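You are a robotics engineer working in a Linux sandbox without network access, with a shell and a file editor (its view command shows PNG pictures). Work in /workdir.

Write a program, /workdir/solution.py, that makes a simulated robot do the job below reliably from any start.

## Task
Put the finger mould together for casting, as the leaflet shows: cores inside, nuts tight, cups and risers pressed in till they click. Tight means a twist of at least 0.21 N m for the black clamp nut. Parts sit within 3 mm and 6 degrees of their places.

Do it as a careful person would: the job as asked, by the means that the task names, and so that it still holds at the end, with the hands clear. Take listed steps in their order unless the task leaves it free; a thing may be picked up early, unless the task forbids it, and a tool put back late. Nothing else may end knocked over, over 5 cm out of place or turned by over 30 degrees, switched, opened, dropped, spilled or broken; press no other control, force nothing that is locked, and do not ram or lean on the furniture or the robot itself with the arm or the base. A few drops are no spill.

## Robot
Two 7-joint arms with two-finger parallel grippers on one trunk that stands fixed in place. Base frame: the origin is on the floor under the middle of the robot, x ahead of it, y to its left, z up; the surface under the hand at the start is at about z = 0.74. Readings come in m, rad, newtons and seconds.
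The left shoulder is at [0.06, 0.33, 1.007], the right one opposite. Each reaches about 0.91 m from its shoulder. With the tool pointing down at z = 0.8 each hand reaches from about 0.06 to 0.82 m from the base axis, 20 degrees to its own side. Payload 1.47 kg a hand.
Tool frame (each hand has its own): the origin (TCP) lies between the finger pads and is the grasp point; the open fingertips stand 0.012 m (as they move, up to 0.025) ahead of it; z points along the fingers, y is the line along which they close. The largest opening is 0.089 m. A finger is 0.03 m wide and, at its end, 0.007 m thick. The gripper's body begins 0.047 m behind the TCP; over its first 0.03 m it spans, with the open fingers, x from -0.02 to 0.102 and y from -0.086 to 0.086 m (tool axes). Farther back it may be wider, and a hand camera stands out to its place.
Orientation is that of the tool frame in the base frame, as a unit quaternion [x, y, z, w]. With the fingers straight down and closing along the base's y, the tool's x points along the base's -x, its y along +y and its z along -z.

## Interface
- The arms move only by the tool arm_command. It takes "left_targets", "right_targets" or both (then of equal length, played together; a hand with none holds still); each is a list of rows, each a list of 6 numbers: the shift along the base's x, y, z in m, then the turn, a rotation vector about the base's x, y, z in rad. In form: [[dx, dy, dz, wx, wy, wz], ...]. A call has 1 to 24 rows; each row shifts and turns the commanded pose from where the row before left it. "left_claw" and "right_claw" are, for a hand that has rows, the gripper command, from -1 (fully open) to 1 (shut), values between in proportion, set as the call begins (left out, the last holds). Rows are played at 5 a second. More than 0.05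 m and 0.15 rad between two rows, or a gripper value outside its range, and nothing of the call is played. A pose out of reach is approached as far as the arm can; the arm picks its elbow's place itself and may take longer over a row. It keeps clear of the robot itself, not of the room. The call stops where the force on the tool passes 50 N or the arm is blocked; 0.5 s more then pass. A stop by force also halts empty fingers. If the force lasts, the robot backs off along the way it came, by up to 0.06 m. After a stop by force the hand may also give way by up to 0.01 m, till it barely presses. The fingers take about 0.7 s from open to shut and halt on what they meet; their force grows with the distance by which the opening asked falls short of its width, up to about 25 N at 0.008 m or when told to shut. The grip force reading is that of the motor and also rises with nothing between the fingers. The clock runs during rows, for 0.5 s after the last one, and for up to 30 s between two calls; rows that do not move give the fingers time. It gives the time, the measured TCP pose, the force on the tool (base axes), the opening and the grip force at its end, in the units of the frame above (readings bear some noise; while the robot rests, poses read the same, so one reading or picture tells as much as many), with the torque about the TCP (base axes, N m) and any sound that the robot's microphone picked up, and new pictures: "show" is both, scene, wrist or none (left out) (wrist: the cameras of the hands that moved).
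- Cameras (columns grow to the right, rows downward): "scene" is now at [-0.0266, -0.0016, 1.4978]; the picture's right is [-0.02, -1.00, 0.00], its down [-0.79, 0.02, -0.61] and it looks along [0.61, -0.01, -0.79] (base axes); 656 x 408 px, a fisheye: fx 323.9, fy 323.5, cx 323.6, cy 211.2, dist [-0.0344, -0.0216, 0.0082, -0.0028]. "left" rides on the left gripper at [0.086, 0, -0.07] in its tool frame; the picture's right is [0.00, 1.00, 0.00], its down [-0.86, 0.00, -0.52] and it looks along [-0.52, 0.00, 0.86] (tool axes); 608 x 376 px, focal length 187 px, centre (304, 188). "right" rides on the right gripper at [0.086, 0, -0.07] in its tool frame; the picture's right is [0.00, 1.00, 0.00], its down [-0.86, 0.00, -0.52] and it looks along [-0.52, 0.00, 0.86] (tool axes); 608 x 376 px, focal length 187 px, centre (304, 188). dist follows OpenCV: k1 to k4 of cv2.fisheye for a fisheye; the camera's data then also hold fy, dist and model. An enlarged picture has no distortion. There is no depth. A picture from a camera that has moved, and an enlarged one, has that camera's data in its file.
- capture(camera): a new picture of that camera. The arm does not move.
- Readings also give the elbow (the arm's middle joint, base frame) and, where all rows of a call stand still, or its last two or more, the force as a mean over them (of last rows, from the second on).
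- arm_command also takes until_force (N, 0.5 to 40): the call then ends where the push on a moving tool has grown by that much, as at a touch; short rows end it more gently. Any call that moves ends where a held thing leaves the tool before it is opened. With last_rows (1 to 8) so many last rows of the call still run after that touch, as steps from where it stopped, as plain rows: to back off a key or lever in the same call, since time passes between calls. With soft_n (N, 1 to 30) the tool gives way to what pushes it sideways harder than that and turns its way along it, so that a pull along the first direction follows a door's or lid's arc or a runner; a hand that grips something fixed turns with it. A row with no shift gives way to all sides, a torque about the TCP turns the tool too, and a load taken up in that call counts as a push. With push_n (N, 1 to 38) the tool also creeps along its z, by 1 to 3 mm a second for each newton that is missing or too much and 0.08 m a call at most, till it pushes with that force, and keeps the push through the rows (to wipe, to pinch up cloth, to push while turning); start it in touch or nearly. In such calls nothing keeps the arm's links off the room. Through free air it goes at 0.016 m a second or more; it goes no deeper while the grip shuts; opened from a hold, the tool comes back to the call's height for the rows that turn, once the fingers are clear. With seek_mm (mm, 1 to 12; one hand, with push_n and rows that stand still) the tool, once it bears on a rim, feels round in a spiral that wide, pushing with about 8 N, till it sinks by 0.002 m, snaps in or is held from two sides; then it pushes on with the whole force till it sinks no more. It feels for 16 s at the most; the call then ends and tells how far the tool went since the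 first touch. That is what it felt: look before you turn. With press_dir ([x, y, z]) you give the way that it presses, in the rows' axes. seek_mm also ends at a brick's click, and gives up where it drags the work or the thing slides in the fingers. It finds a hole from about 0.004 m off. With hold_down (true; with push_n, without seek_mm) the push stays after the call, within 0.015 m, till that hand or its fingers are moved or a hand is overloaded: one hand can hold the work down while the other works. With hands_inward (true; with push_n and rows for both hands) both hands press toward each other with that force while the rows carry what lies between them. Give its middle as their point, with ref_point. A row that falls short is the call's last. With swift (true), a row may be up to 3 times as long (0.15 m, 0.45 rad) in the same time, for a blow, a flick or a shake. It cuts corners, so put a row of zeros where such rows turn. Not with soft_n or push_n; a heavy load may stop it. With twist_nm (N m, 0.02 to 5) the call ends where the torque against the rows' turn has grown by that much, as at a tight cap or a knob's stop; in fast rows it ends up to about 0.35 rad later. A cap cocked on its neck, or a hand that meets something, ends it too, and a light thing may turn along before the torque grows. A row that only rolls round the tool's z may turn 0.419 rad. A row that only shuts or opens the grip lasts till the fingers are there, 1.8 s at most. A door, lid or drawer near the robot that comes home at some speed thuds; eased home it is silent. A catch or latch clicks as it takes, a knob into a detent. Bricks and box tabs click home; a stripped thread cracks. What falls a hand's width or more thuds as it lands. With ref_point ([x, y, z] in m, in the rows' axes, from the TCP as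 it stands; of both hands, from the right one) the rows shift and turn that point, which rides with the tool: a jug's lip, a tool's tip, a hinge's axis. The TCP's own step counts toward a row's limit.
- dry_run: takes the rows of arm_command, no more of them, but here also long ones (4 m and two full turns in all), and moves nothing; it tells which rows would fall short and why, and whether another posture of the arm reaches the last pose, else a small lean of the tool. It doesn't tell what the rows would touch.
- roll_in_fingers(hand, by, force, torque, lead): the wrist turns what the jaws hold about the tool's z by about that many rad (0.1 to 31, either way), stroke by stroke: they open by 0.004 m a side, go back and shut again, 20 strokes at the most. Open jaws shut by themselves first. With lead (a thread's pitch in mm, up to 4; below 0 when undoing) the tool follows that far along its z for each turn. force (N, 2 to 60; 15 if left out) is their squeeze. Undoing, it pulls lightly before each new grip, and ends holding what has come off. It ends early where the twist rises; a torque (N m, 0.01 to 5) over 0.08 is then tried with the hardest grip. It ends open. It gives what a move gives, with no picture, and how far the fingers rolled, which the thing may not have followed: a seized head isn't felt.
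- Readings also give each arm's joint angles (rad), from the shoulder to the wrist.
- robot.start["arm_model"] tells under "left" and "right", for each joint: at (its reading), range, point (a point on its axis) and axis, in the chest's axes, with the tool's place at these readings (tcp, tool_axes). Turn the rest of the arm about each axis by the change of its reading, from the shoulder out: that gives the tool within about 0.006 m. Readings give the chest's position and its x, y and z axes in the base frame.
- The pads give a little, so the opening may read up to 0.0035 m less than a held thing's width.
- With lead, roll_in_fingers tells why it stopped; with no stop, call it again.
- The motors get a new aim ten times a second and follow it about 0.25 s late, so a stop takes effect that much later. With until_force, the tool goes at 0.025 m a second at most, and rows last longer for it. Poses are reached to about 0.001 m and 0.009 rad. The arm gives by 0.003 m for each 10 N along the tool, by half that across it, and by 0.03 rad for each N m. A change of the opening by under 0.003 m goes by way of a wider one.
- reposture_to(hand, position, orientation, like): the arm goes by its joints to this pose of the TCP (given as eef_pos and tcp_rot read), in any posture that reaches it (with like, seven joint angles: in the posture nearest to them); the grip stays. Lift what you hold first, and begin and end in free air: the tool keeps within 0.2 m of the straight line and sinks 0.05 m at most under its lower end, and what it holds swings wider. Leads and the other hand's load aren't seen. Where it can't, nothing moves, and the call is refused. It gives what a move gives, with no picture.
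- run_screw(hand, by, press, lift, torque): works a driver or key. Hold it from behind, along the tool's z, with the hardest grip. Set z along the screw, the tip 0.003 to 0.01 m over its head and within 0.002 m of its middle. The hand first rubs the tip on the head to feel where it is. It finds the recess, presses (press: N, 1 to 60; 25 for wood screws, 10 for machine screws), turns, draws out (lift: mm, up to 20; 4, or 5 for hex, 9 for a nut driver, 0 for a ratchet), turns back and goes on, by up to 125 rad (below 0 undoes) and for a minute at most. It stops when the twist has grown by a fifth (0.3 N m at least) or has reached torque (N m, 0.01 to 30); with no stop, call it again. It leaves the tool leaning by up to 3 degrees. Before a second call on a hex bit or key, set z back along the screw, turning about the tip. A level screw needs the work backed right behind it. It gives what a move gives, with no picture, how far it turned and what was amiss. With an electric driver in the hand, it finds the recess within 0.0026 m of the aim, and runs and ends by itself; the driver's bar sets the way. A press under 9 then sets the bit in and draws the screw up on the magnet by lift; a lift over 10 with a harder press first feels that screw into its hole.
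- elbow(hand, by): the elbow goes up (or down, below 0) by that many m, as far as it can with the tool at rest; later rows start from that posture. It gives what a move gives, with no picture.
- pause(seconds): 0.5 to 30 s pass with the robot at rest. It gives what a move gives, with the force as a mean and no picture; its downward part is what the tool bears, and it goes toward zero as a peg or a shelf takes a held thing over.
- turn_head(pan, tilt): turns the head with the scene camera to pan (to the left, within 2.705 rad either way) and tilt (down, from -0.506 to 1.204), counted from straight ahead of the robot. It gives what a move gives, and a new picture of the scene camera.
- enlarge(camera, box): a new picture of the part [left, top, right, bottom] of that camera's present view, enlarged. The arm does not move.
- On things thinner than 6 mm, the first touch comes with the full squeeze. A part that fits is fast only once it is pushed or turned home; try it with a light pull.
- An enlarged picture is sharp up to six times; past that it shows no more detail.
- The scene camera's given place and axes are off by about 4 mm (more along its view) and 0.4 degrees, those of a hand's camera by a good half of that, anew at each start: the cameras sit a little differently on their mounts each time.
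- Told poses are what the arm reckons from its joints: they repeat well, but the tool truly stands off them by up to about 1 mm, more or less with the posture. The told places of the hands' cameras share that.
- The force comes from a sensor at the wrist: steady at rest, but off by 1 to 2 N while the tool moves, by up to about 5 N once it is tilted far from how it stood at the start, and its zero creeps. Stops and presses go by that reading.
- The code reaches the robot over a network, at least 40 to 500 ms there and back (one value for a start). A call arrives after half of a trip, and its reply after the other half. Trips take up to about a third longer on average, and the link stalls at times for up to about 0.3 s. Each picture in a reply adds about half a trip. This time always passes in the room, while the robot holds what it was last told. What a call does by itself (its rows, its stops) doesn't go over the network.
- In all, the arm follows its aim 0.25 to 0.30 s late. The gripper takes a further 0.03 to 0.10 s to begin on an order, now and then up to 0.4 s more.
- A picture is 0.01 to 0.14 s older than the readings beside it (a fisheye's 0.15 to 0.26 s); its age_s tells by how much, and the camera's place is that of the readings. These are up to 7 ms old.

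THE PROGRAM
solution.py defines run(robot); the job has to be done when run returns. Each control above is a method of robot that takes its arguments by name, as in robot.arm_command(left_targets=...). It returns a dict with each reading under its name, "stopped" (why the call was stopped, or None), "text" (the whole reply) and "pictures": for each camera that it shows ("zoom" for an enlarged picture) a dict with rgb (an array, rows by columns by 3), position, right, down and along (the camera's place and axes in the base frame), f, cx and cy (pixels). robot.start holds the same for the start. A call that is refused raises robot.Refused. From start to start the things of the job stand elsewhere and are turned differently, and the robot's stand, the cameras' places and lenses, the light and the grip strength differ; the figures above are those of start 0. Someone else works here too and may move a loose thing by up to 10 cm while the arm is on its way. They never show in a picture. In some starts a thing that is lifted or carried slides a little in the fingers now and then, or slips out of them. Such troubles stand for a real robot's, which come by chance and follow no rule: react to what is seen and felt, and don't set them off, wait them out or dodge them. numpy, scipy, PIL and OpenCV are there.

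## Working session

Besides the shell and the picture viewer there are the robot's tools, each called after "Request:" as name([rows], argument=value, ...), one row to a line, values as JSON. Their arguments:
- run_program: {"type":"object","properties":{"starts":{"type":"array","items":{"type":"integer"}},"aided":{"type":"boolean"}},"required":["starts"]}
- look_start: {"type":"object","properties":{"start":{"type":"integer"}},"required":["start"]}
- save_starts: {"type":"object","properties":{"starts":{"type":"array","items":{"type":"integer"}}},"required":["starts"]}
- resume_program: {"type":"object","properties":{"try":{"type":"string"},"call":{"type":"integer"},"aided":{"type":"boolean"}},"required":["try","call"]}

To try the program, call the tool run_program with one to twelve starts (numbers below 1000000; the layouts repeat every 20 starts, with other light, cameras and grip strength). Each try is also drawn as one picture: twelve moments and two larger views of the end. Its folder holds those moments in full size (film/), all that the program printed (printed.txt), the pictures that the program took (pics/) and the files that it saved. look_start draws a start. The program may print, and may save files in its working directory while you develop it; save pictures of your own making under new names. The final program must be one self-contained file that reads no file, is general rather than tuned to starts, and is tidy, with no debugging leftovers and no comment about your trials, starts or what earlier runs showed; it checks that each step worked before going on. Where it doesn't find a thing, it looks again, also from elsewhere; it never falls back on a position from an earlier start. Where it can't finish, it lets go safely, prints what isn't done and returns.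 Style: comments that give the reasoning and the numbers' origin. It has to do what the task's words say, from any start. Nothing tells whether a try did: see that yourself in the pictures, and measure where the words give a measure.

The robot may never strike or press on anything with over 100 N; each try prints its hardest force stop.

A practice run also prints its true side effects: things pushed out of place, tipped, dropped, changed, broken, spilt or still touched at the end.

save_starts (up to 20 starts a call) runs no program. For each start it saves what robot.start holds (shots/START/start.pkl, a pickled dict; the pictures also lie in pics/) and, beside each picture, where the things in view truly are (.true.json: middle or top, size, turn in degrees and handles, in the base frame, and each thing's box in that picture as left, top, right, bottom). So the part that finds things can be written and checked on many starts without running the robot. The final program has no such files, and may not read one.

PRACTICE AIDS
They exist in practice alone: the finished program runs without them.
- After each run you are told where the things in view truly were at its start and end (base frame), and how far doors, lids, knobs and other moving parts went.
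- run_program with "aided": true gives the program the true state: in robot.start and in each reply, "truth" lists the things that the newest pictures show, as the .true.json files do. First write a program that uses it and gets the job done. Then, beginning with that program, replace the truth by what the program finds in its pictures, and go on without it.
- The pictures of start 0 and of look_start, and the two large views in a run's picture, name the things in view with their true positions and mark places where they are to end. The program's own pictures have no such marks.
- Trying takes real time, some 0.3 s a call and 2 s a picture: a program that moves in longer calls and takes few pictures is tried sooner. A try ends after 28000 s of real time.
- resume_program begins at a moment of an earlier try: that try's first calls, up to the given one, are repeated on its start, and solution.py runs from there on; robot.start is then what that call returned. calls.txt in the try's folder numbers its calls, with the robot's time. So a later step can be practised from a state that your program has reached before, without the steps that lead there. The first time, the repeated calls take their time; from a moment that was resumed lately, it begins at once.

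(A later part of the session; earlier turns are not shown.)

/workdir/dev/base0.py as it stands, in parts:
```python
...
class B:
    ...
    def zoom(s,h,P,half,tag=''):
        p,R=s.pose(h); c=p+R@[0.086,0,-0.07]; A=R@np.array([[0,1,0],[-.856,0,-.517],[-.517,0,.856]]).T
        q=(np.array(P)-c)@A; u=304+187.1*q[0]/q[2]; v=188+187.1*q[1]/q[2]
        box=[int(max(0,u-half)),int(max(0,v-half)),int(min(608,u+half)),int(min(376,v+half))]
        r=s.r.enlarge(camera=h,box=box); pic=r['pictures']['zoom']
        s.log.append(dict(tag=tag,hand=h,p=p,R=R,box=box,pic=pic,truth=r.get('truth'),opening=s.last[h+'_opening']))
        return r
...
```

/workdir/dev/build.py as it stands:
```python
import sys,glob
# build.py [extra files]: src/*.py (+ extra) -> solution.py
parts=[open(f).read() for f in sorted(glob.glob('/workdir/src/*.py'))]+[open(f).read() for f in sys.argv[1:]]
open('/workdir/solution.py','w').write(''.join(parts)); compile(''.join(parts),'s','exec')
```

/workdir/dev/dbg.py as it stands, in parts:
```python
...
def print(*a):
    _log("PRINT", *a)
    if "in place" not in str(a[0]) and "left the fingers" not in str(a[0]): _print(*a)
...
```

View /workdir/pics/a.png

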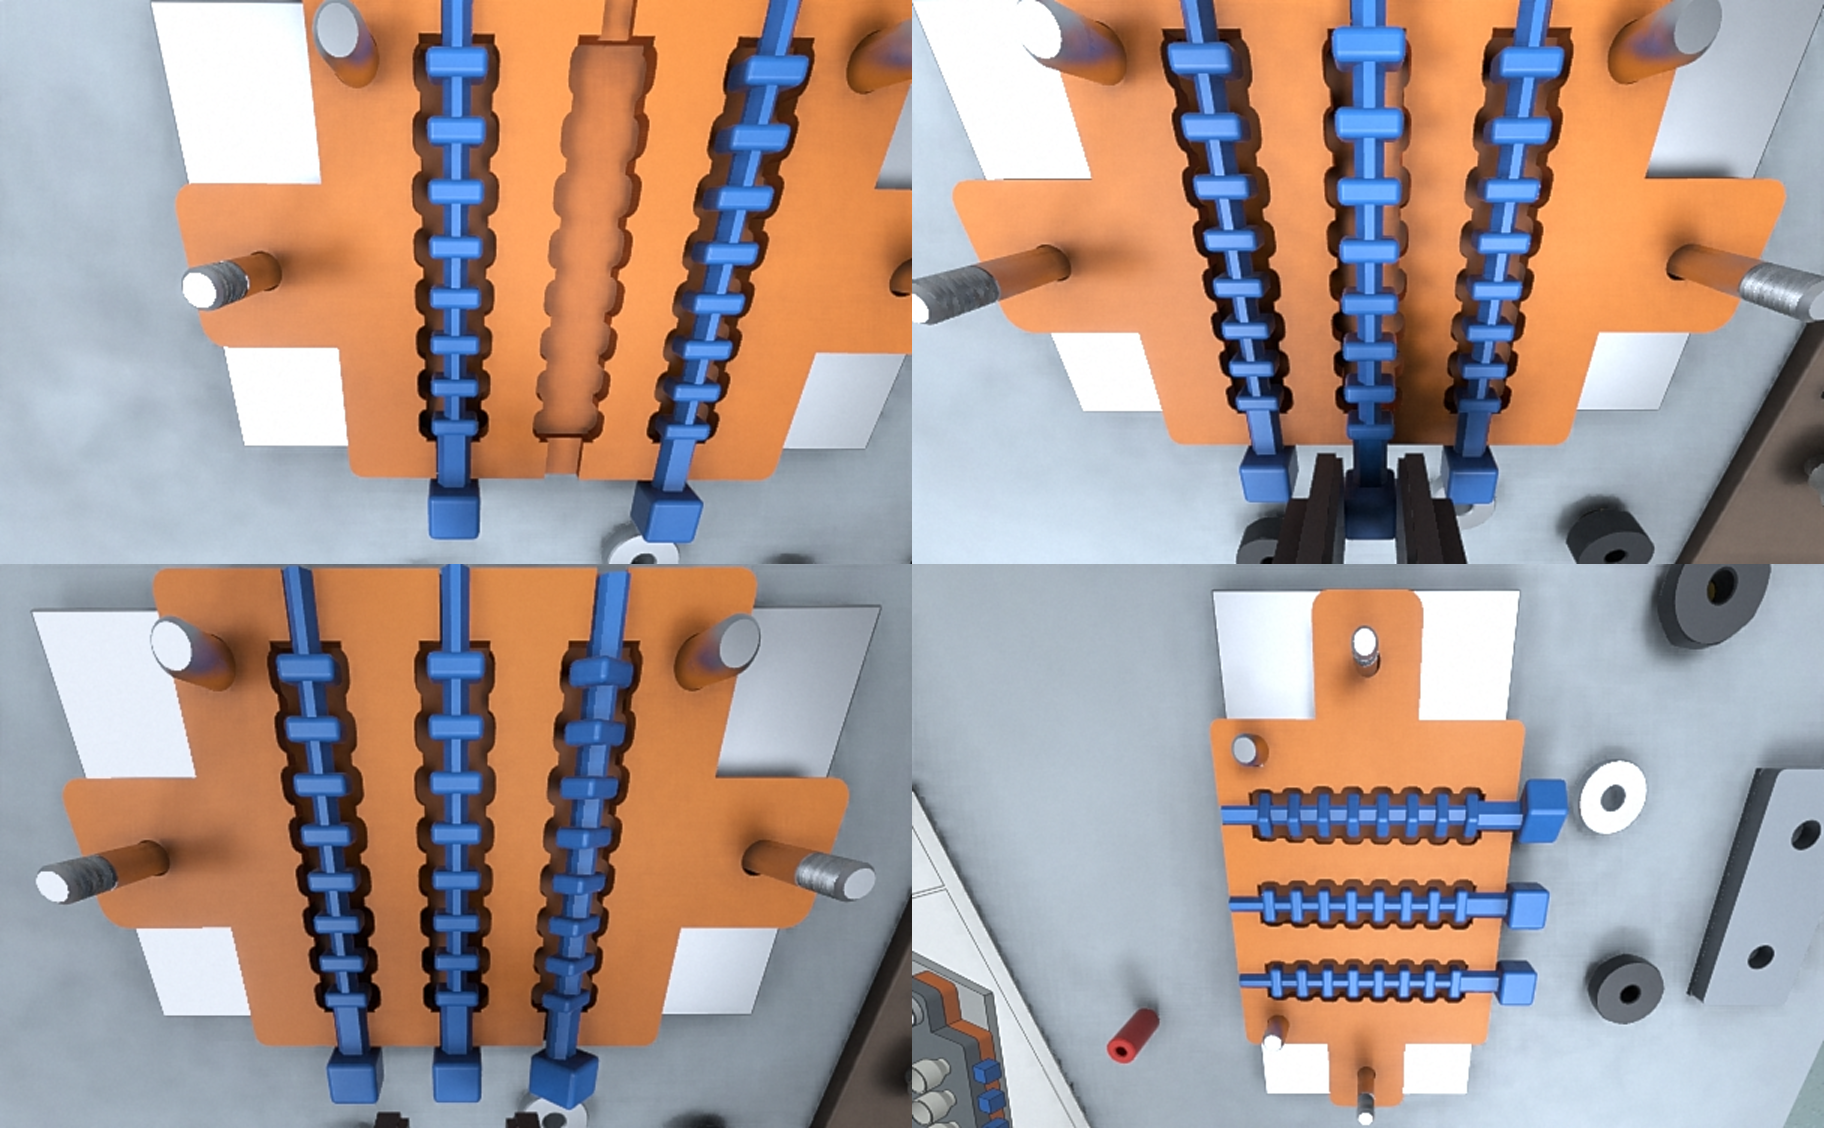

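```bash
cd /workdir; nproc; cat src/e_arm.py
```

```text
2


# ---------------------------------------------------------------------------
# The arms.
# ---------------------------------------------------------------------------

DOWN = np.diag([-1.0, 1.0, -1.0])
# The widest opening and the shoulders' places are the task's.
OPEN = 0.0888
SHOULDERS = {"left": np.array([0.06, 0.33, 1.007]), "right": np.array([0.06, -0.33, 1.007])}
# Link sizes, from the joint axes in robot.start["arm_model"].
UPPER_ARM, FOREARM, FOREARM_KINK, WRIST_BACK, WRIST_SIDE = 0.2977, 0.3512, 0.2225, 0.2468, 0.076
# From shoulder to wrist the stretched arm spans 0.649 m.
LONGEST_SPAN = 0.64
# The force reading wanders by 1 to 2 N each way in a move, so 5 N is the lightest sure touch.
TOUCH = 5


class Mishap(Exception):
    """A step didn't go as meant. It is tried again from what is then seen."""


class Drop(Mishap):
    """A part has left the fingers, over this point."""

    def __init__(self, shape, point):
        super().__init__(f"the {shape.name} has left the fingers")
        self.shape, self.point = shape, point * [1, 1, 0] + TABLE * EZ


def ahead(opening):
    """How far the fingertips stand ahead of the TCP. The fingers swing on links, so it goes from the task's 12 mm
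    to its 25 mm as they close."""
    return np.interp(opening, [0, 0.011, 0.027, 0.044, 0.067, 0.089], [0.0245, 0.0251, 0.0251, 0.0239, 0.0197, 0.0124])


def upright(p, yaw):
    """A tool pose with the fingers straight down and the camera on the side given by yaw."""
    return pose(p, turn(EZ * (yaw + np.pi)) @ DOWN)


@lru_cache(None)
def gripper(shut, opened):
    """Points on the gripper (tool frame) as it goes between two openings, and the room to leave under each.
    The sizes, in mm, are the task's, refined in pictures; the farther from the tips, the more room is left."""
    def strip(a, b, xs, room, step):
        line = np.linspace(a, b, int(np.linalg.norm(np.subtract(b, a)) / step) + 2)
        return [(x, side * y, z, room) for y, z in line for x in xs for side in (1, -1)]

    w, tip = opened / 2 / MM, ahead(shut) / MM
    rows = strip((shut / 2 / MM, tip), (w + 7, tip), np.linspace(-15.5, 15.5, 7), 0.7, 4)
    for y in (w, w + 7):
        rows += strip((y, tip - 3), (y, tip - 40), (-15.5, 15.5), 1.5, 3)
    rows += strip((w + 13.5, tip - 8.5), (w + 34, tip - 60), (-8, 8), 0.7, 6)
    rows += strip((w + 34, tip - 60), (54 + 0.72 * w, -41 - 0.44 * w), (-12, 12), 4, 6)
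    rows += strip((0, -47), (51, -47), (-20, 0, 18, 37), 5, 12) + strip((0, -62), (17, -62), (55, 70, 89, 108), 5, 12)
    rows += strip((51, -47), (51, -165), (-24, 38), 8, 20) + strip((0, -105), (17, -105), (108,), 5, 12)
    # Opposite the camera sits a box.
    rows += strip((0, -72), (18, -72), (-40,), 4, 9) + strip((0, -165), (38, -165), (-38,), 8, 19)
    for y in (0, 9, 18):
        rows += strip((y, -72), (y, -122), (-56,), 4, 10)
    # The wrist stands out to a side that changes with the posture, so it counts as a disc.
    rows += [(*115 * heading(a)[:2], -250, 15) for a in np.arange(24) * np.pi / 12]
    rows = np.array(rows) * MM
    return rows[:, :3], rows[:, 3]


class Jaws:
    """The edges of the fully open fingers that their own camera sees. They tell how it sits on its mount."""
    LINES = np.array([[(-11, 44.4, 10.45), (12, 44.4, 10.45)], [(-14.86, 44.4, 8), (-14.86, 44.4, -22)],
                      [(15.25, 51.4, 9), (15.25, 51.4, -4)], [(13, 47.5, 12.15), (13, 50.3, 12.15)],
                      [(7, 58.47, 1), (7, 58.47, -20)]]) * MM

    def __init__(self):
        ends = np.vstack([self.LINES, self.LINES * [1, -1, 1]])
        self.points = np.vstack([np.linspace(a, b, 12) for a, b in ends])
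        self.tangents = np.repeat(unit(ends[:, 1] - ends[:, 0]), 12, 0)
        self.middle, self.radius = self.points.mean(0), 0.05

    def outline(self, eye):
        return self.points, self.tangents, np.ones(len(self.points))


class Posture:
    """How an arm with its elbow at the top holds each of some tool poses."""

    def __init__(self, shoulder, tools):
        p, x, z = tools[..., :3, 3], tools[..., :3, 0], tools[..., :3, 2]
        forearm = unit((p - shoulder) * [1, 1, 0])
        for _ in range(10):
            self.side = unit(forearm - z * dot(forearm, z))
            span = p - WRIST_BACK * z - WRIST_SIDE * self.side - shoulder
            length, self.out = np.sqrt(dot(span, span)), unit(span * [1, 1, 0])
            fold = np.arccos(np.clip((length ** 2 + FOREARM ** 2 - UPPER_ARM ** 2) / (2 * length * FOREARM), -1, 1))
            pitch = np.arcsin(span[..., 2:] / length) - fold - FOREARM_KINK
            forearm = self.out * np.cos(pitch) + EZ * np.sin(pitch)
        under = self.out * np.sin(pitch) - EZ * np.cos(pitch)
        self.span = length[..., 0]
        self.swivel = np.arctan2(dot(z, np.cross(forearm, under)), dot(z, under))[..., 0]
        self.bend = np.arccos(np.clip(dot(forearm, z), -1, 1))[..., 0]
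        self.roll = -np.arctan2(dot(np.cross(self.side, x), z), dot(self.side, x))[..., 0]

    @property
    def strain(self):
        """A cost that grows toward the stretched arm, the last joint's ends and the straight wrist."""
        roll, swivel = np.abs(self.roll), np.abs(self.swivel)
        cost = (40 * np.maximum(self.span - 0.6, 0) + 30 * np.maximum(0.3 - self.span, 0) + 0.1 * roll
                + 1.5 * np.maximum(roll - 1.8, 0) + 4 * np.maximum(0.6 - self.bend, 0) + 2 * np.maximum(swivel - 1.2, 0))
        fair = (self.span < LONGEST_SPAN) & (self.span > 0.19) & (roll < 2.6) & (self.bend > 0.35) & (swivel < 1.9)
        return np.where(fair, cost, np.inf)


def blend(A, B, share):
    return shifted(turned(A, share * rotvec(B[:3, :3] @ A[:3, :3].T)), share * (B[:3, 3] - A[:3, 3]))


def steps(A, B, step):
    """Even rows from A to B."""
    count = int(np.ceil(max(gap(A, B)[0] / step, gap(A, B)[1] / 0.1, 0.5)))
    return [blend(A, B, (k + 1) / count) for k in range(count)]


def paced(way):
    """Rows along a way, at nine tenths of the longest row allowed, with a soft start and end."""
    effort = np.r_[0, np.cumsum([max(d / 0.045, a / 0.135, 1e-9) for d, a in map(gap, way, way[1:])])]
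    if effort[-1] < 0.15:
        return [way[-1]]
    count = int(np.ceil(effort[-1])) + 2
    speed = np.minimum(3, np.minimum(np.arange(1, count + 1), np.arange(count, 0, -1)))
    marks = np.interp(np.cumsum(speed) / speed.sum() * effort[-1], effort, np.arange(len(way)))
    return [blend(way[int(k)], way[min(int(k) + 1, len(way) - 1)], k % 1) for k in marks]


class Load:
    """What a hand holds: the part's shape, the grip that was meant, and the tool's pose G in the part's frame."""

    def __init__(self, shape, grip, G):
        self.shape, self.grip, self.G = shape, grip, G


class Hand:
    def __init__(self, robot, name, state):
        self.robot, self.name, self.state = robot, name, state
        self.shoulder, self.load, self.sounds = SHOULDERS[name], None, ""
        # Rows are steps of the commanded pose, which no reading tells; it is reckoned here.
        self.aim = self.pose
        # Out at its own side, the arm is beside the head camera's view of the parts.
        self.rest = upright((0.22, 0.72 * np.sign(self.shoulder[1]), 1.05), 0)
        # The camera in the tool frame: as the robot tells it (a running mean), and as it truly sits. For the
        # latter, a view of the fingers counts if it shows a greater share of their edges than the trust.
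        self.told, self.sightings = inverse(self.pose) @ View(state["pictures"][name]).told, 1
        self.camera, self.trust = self.told, 0.7

    def read(self, key):
        return np.array(self.state[f"{self.name}_{key}"])

    @property
    def pose(self):
        return pose(self.read("eef_pos"), Rotation.from_quat(self.read("tcp_rot")).as_matrix())

    @property
    def opening(self):
        return float(self.read("opening"))

    def call(self, control, **arguments):
        reply = getattr(self.robot, control)(**arguments)
        self.state.update(reply)
        self.sounds += str(reply.get("heard") or "")
        return reply

    def rows(self, chain):
        return {f"{self.name}_targets": [[*map(float, B[:3, 3] - A[:3, 3]), *map(float, rotvec(B[:3, :3] @ A[:3, :3].T))]
                                         for A, B in zip(chain, chain[1:])]}

    def play(self, poses, opening=None, **feel):
        """Go through these poses. A stop is a mishap, unless the call is one that feels for something."""
        claw = {} if opening is None else {f"{self.name}_claw": float(np.clip(1 - 2 * opening / OPEN, -1, 1))}
        for first in range(0, len(poses), 24):
            chain = [self.aim, *poses[first:first + 24]]
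            reply = self.call("arm_command", **self.rows(chain), **claw, **feel)
            self.aim, claw = chain[-1], {}
            distance, angle = gap(self.aim, self.pose)
            if reply["stopped"] or "push_n" in feel or distance > 4 * MM or angle > 0.05:
                self.aim = self.pose
                break
            # The joints stick by up to 1 mm, at random; only a share of what is read is drift of the reckoning.
            self.aim = blend(self.aim, self.pose, 0.35)
        # Fingers that have lost their load shut on; the pads alone give by a third of the thinnest part at most.
        if self.load and self.opening < 0.55 * self.load.grip.width:
            shape, self.load = self.load.shape, None
            raise Drop(shape, self.pose[:3, 3])
        if reply["stopped"] and not feel:
            raise Mishap(f"the {self.name} hand was stopped: {reply['stopped']}")
        return reply

    def go(self, T, opening=None):
        self.play(paced([self.aim, T]), opening)

    def claw(self, opening):
        self.play([self.aim], opening)

    def lift(self, height):
        """Straight up; slowly over the first 12 mm, where the fingers or their load are still among things."""
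        clear = shifted(self.aim, min(height, 12 * MM) * EZ)
        self.play(steps(self.aim, clear, 4 * MM) + paced([clear, shifted(self.aim, height * EZ)]))

    def seek(self, force, width):
        """Feel round for a hole, in a spiral of this many mm, and push into it."""
        self.play([self.aim] * 2, push_n=force, seek_mm=width, press_dir=[0, 0, -1])

    def roll(self, by, **how):
        reply = self.call("roll_in_fingers", hand=self.name, by=by, force=15, **how)
        self.aim = self.pose
        return reply

    def sweep(self, A, B, count=60):
        """Poses from A to B that pass the shoulder at a distance and turn the last joint within its range."""
        s = np.linspace(0, 1, count)[:, None]
        rolls = Posture(self.shoulder, np.array([A, B])).roll
        if A is self.aim:
            now = self.read("joint angles")[6] * np.sign(self.shoulder[1])
            rolls[0] = now + wrap(rolls[0] - now)
        tools = np.tile(np.eye(4), (count, 1, 1))
        p = A[:3, 3] + s * (B[:3, 3] - A[:3, 3])
        out = (p - self.shoulder) * [1, 1, 0]
        radius = np.sqrt(dot(out, out))
        tools[:, :3, 3] = p + unit(out) * np.maximum(min(0.35, radius[0, 0], radius[-1, 0]) - radius, 0)
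        z = tools[:, :3, 2] = unit(A[:3, 2] + s * (B[:3, 2] - A[:3, 2]))
        side, roll = Posture(self.shoulder, tools).side, rolls[0] + s * (rolls[1] - rolls[0])
        x = tools[:, :3, 0] = side * np.cos(roll) - np.cross(z, side) * np.sin(roll)
        tools[:, :3, 1] = np.cross(z, x)
        return tools

    def lack(self, tools, terrain, clear):
        """How much higher each tool pose must be for the hand and its load to clear the terrain by that much."""
        widths = [self.load.grip.width] if self.load else [0.0, OPEN / 2, OPEN]
        points = [gripper(width, width)[0] for width in widths]
        points += [carry(inverse(self.load.G), self.load.shape.skin)] if self.load else []
        points = carry_each(tools, np.vstack(points))
        return np.max(terrain.under(points, -1) + clear - points[..., 2], 1)

    def above(self, T, height, terrain):
        """The pose over T by that height, or by as much more as clears the terrain."""
        return shifted(T, max(height, self.lack(T[None], terrain, 10 * MM)[0]) * EZ)

    def drawn_in(self, tools):
        """Tool poses, each moved toward the shoulder by as much as the arm would be overstretched."""
        tools, posture = tools.copy(), Posture(self.shoulder, tools)
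        tools[..., :3, 3] -= posture.out * np.maximum(posture.span - LONGEST_SPAN + MM, 0)[..., None]
        return tools

    def travel(self, T, terrain, opening=None):
        """To T, 25 mm clear of all things (10 mm on a short way), and no higher: what slips out shouldn't fall far."""
        T = self.drawn_in(T)
        way = self.sweep(self.aim, T)
        short = gap(self.aim, T)[0] < 0.03 and gap(self.aim, T)[1] < 0.3
        along = np.cumsum([0] + [d + 0.1 * a for d, a in map(gap, way, way[1:])])
        for _ in range(2):
            need = way[:, 2, 3] + self.lack(way, terrain, 10 * MM if short else 25 * MM)
            ramps = need - 0.6 * np.maximum(np.abs(along[:, None] - along) - 0.04, 0)
            way[:, 2, 3] = np.maximum(way[:, 2, 3], ramps.max(1))
            way = self.drawn_in(way)
        self.play(paced([self.aim, way[0]]) + paced(way) + paced([way[-1], T]), opening)
        for again in (True, False):
            distance, angle = gap(self.pose, T)
            if distance < 4 * MM and angle < 0.03:
                return
            if again and distance < 0.05:
                self.raise_elbow()
                self.go(T)
        raise Mishap(f"the {self.name} hand fell short of its aim")

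    def park(self, terrain):
        """Out of the other hand's way, and out of the head camera's view of the table."""
        if gap(self.pose, self.rest)[0] > 0.02:
            self.travel(self.rest, terrain, None if self.load else OPEN)

    def raise_elbow(self, beyond=0.0):
        """The elbow drifts as the arm works, but poses are planned with it at the top."""
        out = Posture(self.shoulder, self.pose).out
        if abs(np.cross(out, self.read("elbow") - self.shoulder)[2]) > beyond:
            self.call("elbow", hand=self.name, by=0.2)

    def reaches(self, stops):
        """Whether the arm itself says that it can go through these poses."""
        chain = [self.aim]
        for T in stops:
            chain += [T] if gap(chain[-1], T)[1] < 0.01 else list(self.sweep(chain[-1], T, 9)[1:])
        try:
            return "fall short" not in self.robot.dry_run(**self.rows(chain))["text"]
        except self.robot.Refused:
            return False

    def look(self, points, margin=8):
        """An enlarged view (six times at the most) that takes in these points."""
        q = carry(inverse(self.pose @ self.camera), points)
        half = np.array([304, 188])
        uv = half + 187 * q[:, :2] / np.maximum(q[:, 2:], 0.01)
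        low, high = np.clip([uv.min(0) - margin, uv.max(0) + margin], 0, 2 * half)
        reach = half * np.clip(np.max((high - low) / half / 2), 1 / 6, 1)
        middle = np.clip((low + high) / 2, reach, 2 * half - reach)
        reply = self.call("enlarge", camera=self.name, box=[int(v) for v in (*(middle - reach), *(middle + reach))])
        view = View(reply["pictures"]["zoom"])
        # The camera's told pose is finer than the tool's reading, so the tool's pose is taken from it.
        self.sightings += 1
        self.told = blend(self.told, inverse(self.pose) @ view.told, 1 / self.sightings)
        view.tool = view.told @ inverse(self.told)
        view.frame = view.tool @ self.camera
        # The pads swell round what they hold, and hide up to a millimetre of it on each side.
        tip = pose((0, self.opening / 2 - 1.2 * MM * bool(self.load), ahead(self.opening)))
        view.blinds = [Thing(FINGER, view.tool @ tip), Thing(FINGER, view.tool @ flat(0, 0, 0, np.pi) @ tip),
                       Thing(PALM, view.tool)]
        return view

    def calibrate(self):
        """Find the camera's true pose from the open fingers. Returns whether they were seen well."""
        jaws = Jaws()
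        view = self.look(carry(self.pose, jaws.points), 20)
        view.blinds = []
        # A finger has like edges 3 mm apart, and the camera may be off by more; so the fit is begun from all round.
        fits = [Thing(jaws, view.tool @ pose(np.array(by) * 3.5 * MM)) for by in product((-1, 0, 1), repeat=3)]
        for reach in (4 * MM, 2 * MM):
            fits = [fit(jaws, found.pose, [view], 0.004, 0.006, reach, pivot=self.camera[:3, 3], prior=view.tool)
                    for found in fits]
        found = best(fits)
        if found.score > self.trust:
            self.camera, self.trust = inverse(found.pose) @ view.frame, found.score
        return found.score > 0.9
```

```bash
cd /workdir; cat > solution.py <<'E'
import numpy as np
def run(robot):
    s=robot.start
    h='left' if s['left_opening']<0.03 else 'right'
    def show(r,tag):
        print(tag,h,np.round(r[h+'_eef_pos'],4),np.round(r[h+'_tcp_rot'],4),r[h+'_opening'],r[h+'_contact_force'],r.get('stopped'))
    def pic(tag):
        r=robot.enlarge(camera=h,box=[204,170,404,294])
        for t in r.get('truth',[]):
            if 'core' in str(t.get('name')): print('   ',tag,{k:v for k,v in t.items() if k not in('name','box')})
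    show(s,'start'); pic('a')
    r=robot.arm_command(**{h+'_targets':[[0]*6],h+'_claw':1-2*0.022/0.0888}); show(r,'open'); pic('b')
    r=robot.arm_command(**{h+'_targets':[[0,0,0.004,0,0,0]]*3}); show(r,'lift'); pic('c')
E
```

```text
(no output)
```

Request:
resume_program(try="033_start64", call=184, aided=true)

```text
start 64: the program ran to its end; ended at 322 s after 5 calls; force stops 0; side effects: none; picture: runs/034_start64/film.png
truly, at the start (base frame, m): clamp plate middle [0.525, 0.055, 0.773], turned -90.0 degrees; orange mould half middle [0.36, 0.279, 0.748], turned -89.0 degrees; grey mould half middle [0.568, 0.33, 0.748], turned -88.0 degrees; finger core middle [0.441, 0.203, 0.748], turned -5.0 degrees; finger core middle [0.456, -0.178, 0.766], turned -77.0 degrees; finger core middle [0.565, -0.144, 0.768], turned 160.0 degrees; steel dowel middle [0.641, 0.089, 0.758], turned -179.0 degrees; clamp washer middle [0.423, 0.016, 0.744], turned -180.0 degrees; steel dowel middle [0.632, -0.002, 0.758], turned -38.0 degrees; clamp washer middle [0.394, -0.341, 0.744], turned 2.0 degrees; pouring cup middle [0.446, -0.12, 0.767], turned -16.0 degrees; vent riser middle [0.637, 0.117, 0.761], turned -4.0 degrees; pouring cup middle [0.449, -0.32, 0.758], turned 18.0 degrees; vent riser middle [0.54, -0.307, 0.746], turned 2.0 degrees; pouring cup middle [0.659, -0.246, 0.758], turned 109.0 degrees; vent riser middle [0.634, -0.168, 0.761], turned -118.0 degrees
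truly, at the end (base frame, m): clamp plate middle [0.525, 0.055, 0.773], turned -90.0 degrees; orange mould half middle [0.525, 0.055, 0.758], turned -90.0 degrees; grey mould half middle [0.568, 0.33, 0.748], turned -88.0 degrees; finger core middle [0.515, 0.02, 0.768], turned -91.0 degrees; finger core middle [0.516, 0.055, 0.768], turned -90.0 degrees; finger core middle [0.516, 0.089, 0.768], turned -90.0 degrees; steel dowel middle [0.567, -0.001, 0.768], turned -134.0 degrees; clamp washer middle [0.423, 0.016, 0.744], turned -180.0 degrees; steel dowel middle [0.566, 0.111, 0.768], turned -23.0 degrees; clamp washer middle [0.394, -0.341, 0.744], turned 2.0 degrees; pouring cup middle [0.446, -0.12, 0.767], turned -16.0 degrees; vent riser middle [0.637, 0.117, 0.761], turned -4.0 degrees; pouring cup middle [0.449, -0.32, 0.758], turned 18.0 degrees; vent riser middle [0.54, -0.307, 0.746], turned 2.0 degrees; pouring cup middle [0.659, -0.246, 0.758], turned 109.0 degrees; vent riser middle [0.634, -0.168, 0.761], turned -118.0 degrees
start left [0.464  0.0548 0.7957] [ 1.    -0.002  0.006 -0.001] 0.0161 [-0.5, 1.0, 2.7] None
    a {'centre': [0.515, 0.022, 0.768], 'size': [0.016, 0.132, 0.018], 'yaw': -90.0, 'tilt': 0, 'foot_top_z': [0.759, 0.777]}
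    a {'centre': [0.516, 0.055, 0.768], 'size': [0.016, 0.132, 0.018], 'yaw': -90.0, 'tilt': 0, 'foot_top_z': [0.759, 0.777]}
    a {'centre': [0.516, 0.089, 0.768], 'size': [0.016, 0.132, 0.018], 'yaw': -90.0, 'tilt': 0, 'foot_top_z': [0.759, 0.777]}
open left [0.464  0.055  0.7947] [ 1.    -0.002  0.006 -0.001] 0.0221 [0.3, -0.1, 0.1] None
    b {'centre': [0.515, 0.02, 0.768], 'size': [0.016, 0.132, 0.018], 'yaw': -91.0, 'tilt': 46, 'foot_top_z': [0.755, 0.781]}
    b {'centre': [0.516, 0.055, 0.768], 'size': [0.016, 0.132, 0.018], 'yaw': -90.0, 'tilt': 0, 'foot_top_z': [0.759, 0.777]}
    b {'centre': [0.516, 0.089, 0.768], 'size': [0.016, 0.132, 0.018], 'yaw': -90.0, 'tilt': 0, 'foot_top_z': [0.759, 0.777]}
lift left [0.4636 0.0553 0.8068] [ 1.    -0.002  0.006 -0.001] 0.0221 [0.4, 0.2, -0.1] None
    c {'centre': [0.515, 0.02, 0.768], 'size': [0.016, 0.132, 0.018], 'yaw': -91.0, 'tilt': 46, 'foot_top_z': [0.755, 0.781]}
    c {'centre': [0.516, 0.055, 0.768], 'size': [0.016, 0.132, 0.018], 'yaw': -90.0, 'tilt': 0, 'foot_top_z': [0.759, 0.777]}
    c {'centre': [0.516, 0.089, 0.768], 'size': [0.016, 0.132, 0.018], 'yaw': -90.0, 'tilt': 0, 'foot_top_z': [0.759, 0.777]}
```

```bash
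cd /workdir; cat > solution.py <<'E'
import numpy as np
def run(robot):
    s=robot.start
    h='left'
    def show(r,tag):
        print(tag,np.round(r[h+'_eef_pos'],4),r[h+'_opening'],r[h+'_contact_force'],r.get('stopped'))
    def pic(tag):
        r=robot.enlarge(camera=h,box=[244,200,364,274])
        print('   ',[(t['centre'][1],t['yaw'],t['tilt']) for t in r.get('truth',[]) if 'core' in str(t.get('name'))])
    r=robot.arm_command(**{h+'_targets':[[0]*6],h+'_claw':1-2*0.0194/0.0888}); show(r,'open'); pic('b')
    for k in range(4):
        r=robot.arm_command(**{h+'_targets':[[0,-0.0007,0,0,0,0]]}); show(r,'side'); pic('c')
E
```

```text
(no output)
```

Request:
resume_program(try="033_start64", call=184, aided=true)

```text
start 64: the program ran to its end; ended at 325 s after 10 calls; force stops 0; side effects: cast core1 is still touched; picture: runs/035_start64/film.png
truly, at the start (base frame, m): clamp plate middle [0.525, 0.055, 0.773], turned -90.0 degrees; orange mould half middle [0.36, 0.279, 0.748], turned -89.0 degrees; grey mould half middle [0.568, 0.33, 0.748], turned -88.0 degrees; finger core middle [0.441, 0.203, 0.748], turned -5.0 degrees; finger core middle [0.456, -0.178, 0.766], turned -77.0 degrees; finger core middle [0.565, -0.144, 0.768], turned 160.0 degrees; steel dowel middle [0.641, 0.089, 0.758], turned -179.0 degrees; clamp washer middle [0.423, 0.016, 0.744], turned -180.0 degrees; steel dowel middle [0.632, -0.002, 0.758], turned -38.0 degrees; clamp washer middle [0.394, -0.341, 0.744], turned 2.0 degrees; pouring cup middle [0.446, -0.12, 0.767], turned -16.0 degrees; vent riser middle [0.637, 0.117, 0.761], turned -4.0 degrees; pouring cup middle [0.449, -0.32, 0.758], turned 18.0 degrees; vent riser middle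 [0.54, -0.307, 0.746], turned 2.0 degrees; pouring cup middle [0.659, -0.246, 0.758], turned 109.0 degrees; vent riser middle [0.634, -0.168, 0.761], turned -118.0 degrees
truly, at the end (base frame, m): clamp plate middle [0.525, 0.055, 0.773], turned -90.0 degrees; orange mould half middle [0.525, 0.055, 0.758], turned -90.0 degrees; grey mould half middle [0.568, 0.33, 0.748], turned -88.0 degrees; finger core middle [0.515, 0.019, 0.768], turned -91.0 degrees; finger core middle [0.516, 0.055, 0.768], turned -90.0 degrees; finger core middle [0.516, 0.089, 0.768], turned -90.0 degrees; steel dowel middle [0.567, -0.001, 0.768], turned -134.0 degrees; clamp washer middle [0.423, 0.016, 0.744], turned -180.0 degrees; steel dowel middle [0.566, 0.111, 0.768], turned -23.0 degrees; clamp washer middle [0.394, -0.341, 0.744], turned 2.0 degrees; pouring cup middle [0.446, -0.12, 0.767], turned -16.0 degrees; pouring cup middle [0.449, -0.32, 0.758], turned 18.0 degrees; vent riser middle [0.54, -0.307, 0.746], turned 2.0 degrees; pouring cup middle [0.659, -0.246, 0.758], turned 109.0 degrees; black clamp nut middle [0.4, 0.098, 0.75], turned 75.0 degrees; black clamp nut middle [0.404, -0.049, 0.75], turned 128.0 degrees
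open [0.4639 0.0549 0.7945] 0.0187 [0.0, 0.2, 0.0] None
    [(0.02, -91.0, 46), (0.055, -90.0, 0), (0.089, -90.0, 0)]
side [0.4632 0.0536 0.7947] 0.0187 [0.4, -0.3, 0.3] None
    [(0.02, -91.0, 46), (0.055, -90.0, 0), (0.089, -90.0, 0)]
side [0.4633 0.0537 0.7947] 0.0187 [0.4, -0.2, 0.0] None
    [(0.02, -91.0, 46), (0.055, -90.0, 0), (0.089, -90.0, 0)]
side [0.4635 0.0532 0.7948] 0.0192 [0.1, 1.0, 0.6] None
    [(0.02, -91.0, 46), (0.055, -90.0, 0), (0.089, -90.0, 0)]
side [0.4633 0.0525 0.7949] 0.0192 [-0.3, 1.9, 1.2] None
    [(0.019, -91.0, 46), (0.055, -90.0, 2), (0.089, -90.0, 0)]
```

```bash
cd /workdir; python3 - <<'E'
import cv2,numpy as np,glob
a=sorted(glob.glob('runs/034_start64/pics/*zoom.png'))[-3:]+sorted(glob.glob('runs/035_start64/pics/*zoom.png'))[-5::2]
ims=[cv2.imread(f) for f in a]; print(a)
ims=[(255*(i/255)**0.6).astype(np.uint8) for i in ims]
cv2.imwrite('pics/a.png',np.vstack([np.hstack(ims[:3]),np.hstack(ims[3:])]))
E
```

```text
['runs/034_start64/pics/214_zoom.png', 'runs/034_start64/pics/217_zoom.png', 'runs/034_start64/pics/219_zoom.png', 'runs/035_start64/pics/216_zoom.png', 'runs/035_start64/pics/220_zoom.png', 'runs/035_start64/pics/224_zoom.png']
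```

View /workdir/pics/a.png

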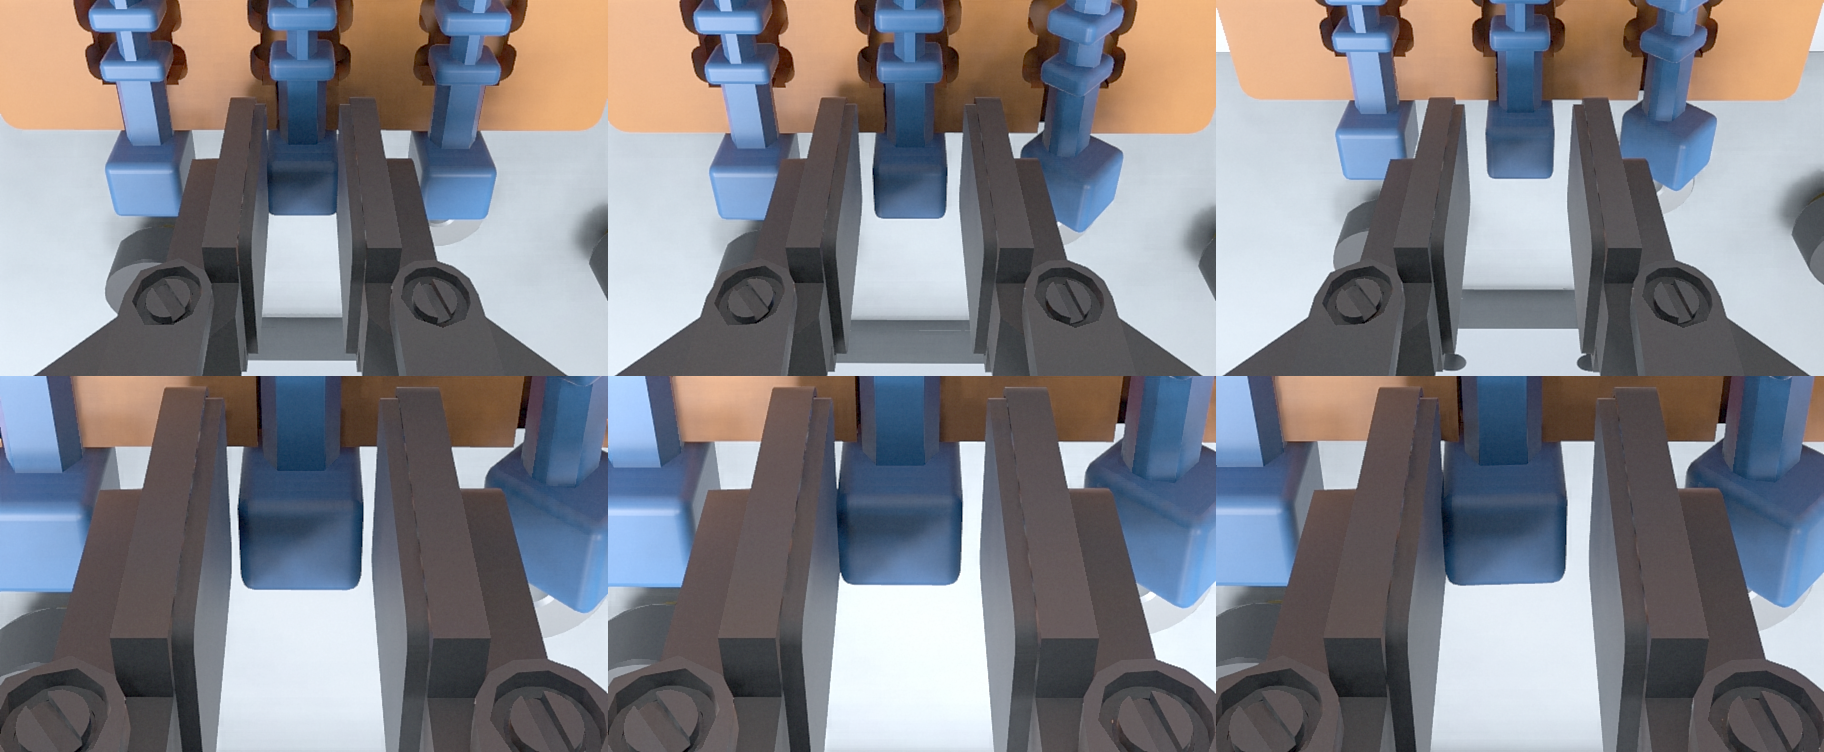

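```bash
cd /workdir; cat > solution.py <<'E'
import numpy as np
def run(robot):
    s=robot.start
    h='left'
    def show(r,tag):
        print(tag,np.round(r[h+'_eef_pos'],4),r[h+'_opening'],r[h+'_contact_force'],r.get('stopped'))
    def pic(tag):
        r=robot.enlarge(camera=h,box=[244,200,364,274])
        print('   ',[(t['centre'][1:],t['yaw'],t['tilt']) for t in r.get('truth',[]) if 'core' in str(t.get('name'))])
    r=robot.pause(seconds=1.5); show(r,'pause'); pic('a')
    r=robot.arm_command(**{h+'_targets':[[0,0,0.002,0,0,0]]}); show(r,'up'); pic('c')
    r=robot.arm_command(**{h+'_targets':[[0]*6],h+'_claw':1-2*0.0194/0.0888}); show(r,'open'); pic('b')
    r=robot.arm_command(**{h+'_targets':[[0]*6],h+'_claw':1-2*0.024/0.0888}); show(r,'open'); pic('b')
    r=robot.arm_command(**{h+'_targets':[[0]*6],h+'_claw':1-2*0.028/0.0888}); show(r,'open'); pic('b')
    r=robot.arm_command(**{h+'_targets':[[0]*6],h+'_claw':1-2*0.032/0.0888}); show(r,'open'); pic('b')
E
```

```text
(no output)
```

Request:
resume_program(try="033_start64", call=184, aided=true)

```text
start 64: the program ran to its end; ended at 329 s after 12 calls; force stops 0; side effects: none; picture: runs/036_start64/film.png
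truly, at the start (base frame, m): clamp plate middle [0.525, 0.055, 0.773], turned -90.0 degrees; orange mould half middle [0.36, 0.279, 0.748], turned -89.0 degrees; grey mould half middle [0.568, 0.33, 0.748], turned -88.0 degrees; finger core middle [0.441, 0.203, 0.748], turned -5.0 degrees; finger core middle [0.456, -0.178, 0.766], turned -77.0 degrees; finger core middle [0.565, -0.144, 0.768], turned 160.0 degrees; steel dowel middle [0.641, 0.089, 0.758], turned -179.0 degrees; clamp washer middle [0.423, 0.016, 0.744], turned -180.0 degrees; steel dowel middle [0.632, -0.002, 0.758], turned -38.0 degrees; clamp washer middle [0.394, -0.341, 0.744], turned 2.0 degrees; pouring cup middle [0.446, -0.12, 0.767], turned -16.0 degrees; vent riser middle [0.637, 0.117, 0.761], turned -4.0 degrees; pouring cup middle [0.449, -0.32, 0.758], turned 18.0 degrees; vent riser middle [0.54, -0.307, 0.746], turned 2.0 degrees; pouring cup middle [0.659, -0.246, 0.758], turned 109.0 degrees; vent riser middle [0.634, -0.168, 0.761], turned -118.0 degrees
truly, at the end (base frame, m): clamp plate middle [0.525, 0.055, 0.773], turned -90.0 degrees; orange mould half middle [0.525, 0.055, 0.758], turned -90.0 degrees; grey mould half middle [0.568, 0.33, 0.748], turned -88.0 degrees; finger core middle [0.515, 0.022, 0.768], turned -90.0 degrees; finger core middle [0.516, 0.055, 0.768], turned -90.0 degrees; finger core middle [0.516, 0.089, 0.768], turned -90.0 degrees; steel dowel middle [0.567, -0.001, 0.768], turned -134.0 degrees; clamp washer middle [0.423, 0.016, 0.744], turned -180.0 degrees; steel dowel middle [0.566, 0.111, 0.768], turned -23.0 degrees; clamp washer middle [0.394, -0.341, 0.744], turned 2.0 degrees; pouring cup middle [0.446, -0.12, 0.767], turned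 -16.0 degrees; pouring cup middle [0.449, -0.32, 0.758], turned 18.0 degrees; vent riser middle [0.54, -0.307, 0.746], turned 2.0 degrees; pouring cup middle [0.659, -0.246, 0.758], turned 109.0 degrees; black clamp nut middle [0.4, 0.098, 0.75], turned 75.0 degrees; black clamp nut middle [0.404, -0.049, 0.75], turned 128.0 degrees
pause [0.4641 0.0548 0.7957] 0.0161 [-0.1, 0.6, 2.4] None
    [([0.022, 0.768], -90.0, 0), ([0.055, 0.768], -90.0, 0), ([0.089, 0.768], -90.0, 0)]
up [0.4638 0.0547 0.7964] 0.0161 [0.2, 0.2, 0.0] None
    [([0.022, 0.768], -90.0, 0), ([0.055, 0.768], -90.0, 1), ([0.089, 0.768], -90.0, 0)]
open [0.4641 0.0547 0.7965] 0.0187 [0.2, 0.1, 0.1] None
    [([0.022, 0.768], -90.0, 0), ([0.055, 0.768], -90.0, 0), ([0.089, 0.768], -90.0, 0)]
open [0.4641 0.0547 0.7965] 0.024 [0.4, 0.0, 0.3] None
    [([0.022, 0.768], -90.0, 0), ([0.055, 0.768], -90.0, 0), ([0.089, 0.768], -90.0, 0)]
open [0.4641 0.0547 0.7965] 0.0281 [0.2, 0.3, 0.2] None
    [([0.022, 0.768], -90.0, 0), ([0.055, 0.768], -90.0, 0), ([0.089, 0.768], -90.0, 0)]
open [0.4641 0.0547 0.7965] 0.0319 [0.4, 0.1, 0.0] None
    [([0.022, 0.768], -90.0, 0), ([0.055, 0.768], -90.0, 0), ([0.089, 0.768], -90.0, 0)]
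```

```bash
cd /workdir; cat dev/resume.py; cat > solution.py <<'E'
import numpy as np
def run(robot):
    s=robot.start
    h='left'
    def show(r,tag):
        print(tag,np.round(r[h+'_eef_pos'],4),r[h+'_opening'],r[h+'_contact_force'],r[h+'_gripper_force'],r.get('stopped'))
    def pic(tag):
        r=robot.enlarge(camera=h,box=[244,200,364,274])
        print('   ',[(t['centre'][1:],t['yaw'],t['tilt']) for t in r.get('truth',[]) if 'core' in str(t.get('name'))])
    for w in (0.0125,0.0195,0.023,0.0265):
        r=robot.arm_command(**{h+'_targets':[[0]*6],h+'_claw':1-2*w/0.0888}); show(r,'open'); pic('b')
E
```

```text
import sys,zlib,base64,subprocess
# resume.py runs/X/sNNNN.pkl : build a debug solution that goes on from that state
open('/tmp/res.py','w').write('_RESUME = %r\n'%base64.b64encode(zlib.compress(open(sys.argv[1],'rb').read())).decode())
subprocess.run(['python3','/workdir/dev/build.py','/workdir/dev/dbg.py','/tmp/res.py',*sys.argv[2:]])
```

Request:
resume_program(try="033_start64", call=184, aided=true)

```text
start 64: the program ran to its end; ended at 325 s after 8 calls; force stops 0; side effects: cast core0 is still touched; picture: runs/037_start64/film.png
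truly, at the start (base frame, m): clamp plate middle [0.525, 0.055, 0.773], turned -90.0 degrees; orange mould half middle [0.36, 0.279, 0.748], turned -89.0 degrees; grey mould half middle [0.568, 0.33, 0.748], turned -88.0 degrees; finger core middle [0.441, 0.203, 0.748], turned -5.0 degrees; finger core middle [0.456, -0.178, 0.766], turned -77.0 degrees; finger core middle [0.565, -0.144, 0.768], turned 160.0 degrees; steel dowel middle [0.641, 0.089, 0.758], turned -179.0 degrees; clamp washer middle [0.423, 0.016, 0.744], turned -180.0 degrees; steel dowel middle [0.632, -0.002, 0.758], turned -38.0 degrees; clamp washer middle [0.394, -0.341, 0.744], turned 2.0 degrees; pouring cup middle [0.446, -0.12, 0.767], turned -16.0 degrees; vent riser middle [0.637, 0.117, 0.761], turned -4.0 degrees; pouring cup middle [0.449, -0.32, 0.758], turned 18.0 degrees; vent riser middle [0.54, -0.307, 0.746], turned 2.0 degrees; pouring cup middle [0.659, -0.246, 0.758], turned 109.0 degrees; vent riser middle [0.634, -0.168, 0.761], turned -118.0 degrees
truly, at the end (base frame, m): clamp plate middle [0.525, 0.055, 0.773], turned -90.0 degrees; orange mould half middle [0.525, 0.055, 0.758], turned -90.0 degrees; grey mould half middle [0.568, 0.33, 0.748], turned -88.0 degrees; finger core middle [0.515, 0.021, 0.768], turned -90.0 degrees; finger core middle [0.516, 0.055, 0.768], turned -90.0 degrees; finger core middle [0.516, 0.089, 0.768], turned -90.0 degrees; steel dowel middle [0.567, -0.001, 0.768], turned -134.0 degrees; clamp washer middle [0.423, 0.016, 0.744], turned -180.0 degrees; steel dowel middle [0.566, 0.111, 0.768], turned -23.0 degrees; clamp washer middle [0.394, -0.341, 0.744], turned 2.0 degrees; pouring cup middle [0.446, -0.12, 0.767], turned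 -16.0 degrees; pouring cup middle [0.449, -0.32, 0.758], turned 18.0 degrees; vent riser middle [0.54, -0.307, 0.746], turned 2.0 degrees; pouring cup middle [0.659, -0.246, 0.758], turned 109.0 degrees; black clamp nut middle [0.4, 0.098, 0.75], turned 75.0 degrees; black clamp nut middle [0.404, -0.049, 0.75], turned 128.0 degrees
open [0.4642 0.0548 0.7956] 0.0161 [-0.1, 0.8, 2.8] 9.2 None
    [([0.022, 0.768], -90.0, 0), ([0.055, 0.768], -90.0, 0), ([0.089, 0.768], -90.0, 0)]
open [0.4636 0.0549 0.7947] 0.0196 [0.3, -0.2, 0.3] 0.0 None
    [([0.022, 0.768], -90.0, 0), ([0.055, 0.768], -90.0, 0), ([0.089, 0.768], -90.0, 0)]
open [0.4636 0.055  0.7948] 0.0236 [0.3, -0.1, 0.1] 0.1 None
    [([0.021, 0.768], -90.0, 0), ([0.055, 0.768], -90.0, 0), ([0.089, 0.768], -90.0, 0)]
open [0.4636 0.055  0.7948] 0.0264 [0.4, 0.0, 0.4] 0.1 None
    [([0.021, 0.768], -90.0, 6), ([0.055, 0.768], -90.0, 0), ([0.089, 0.768], -90.0, 0)]
```

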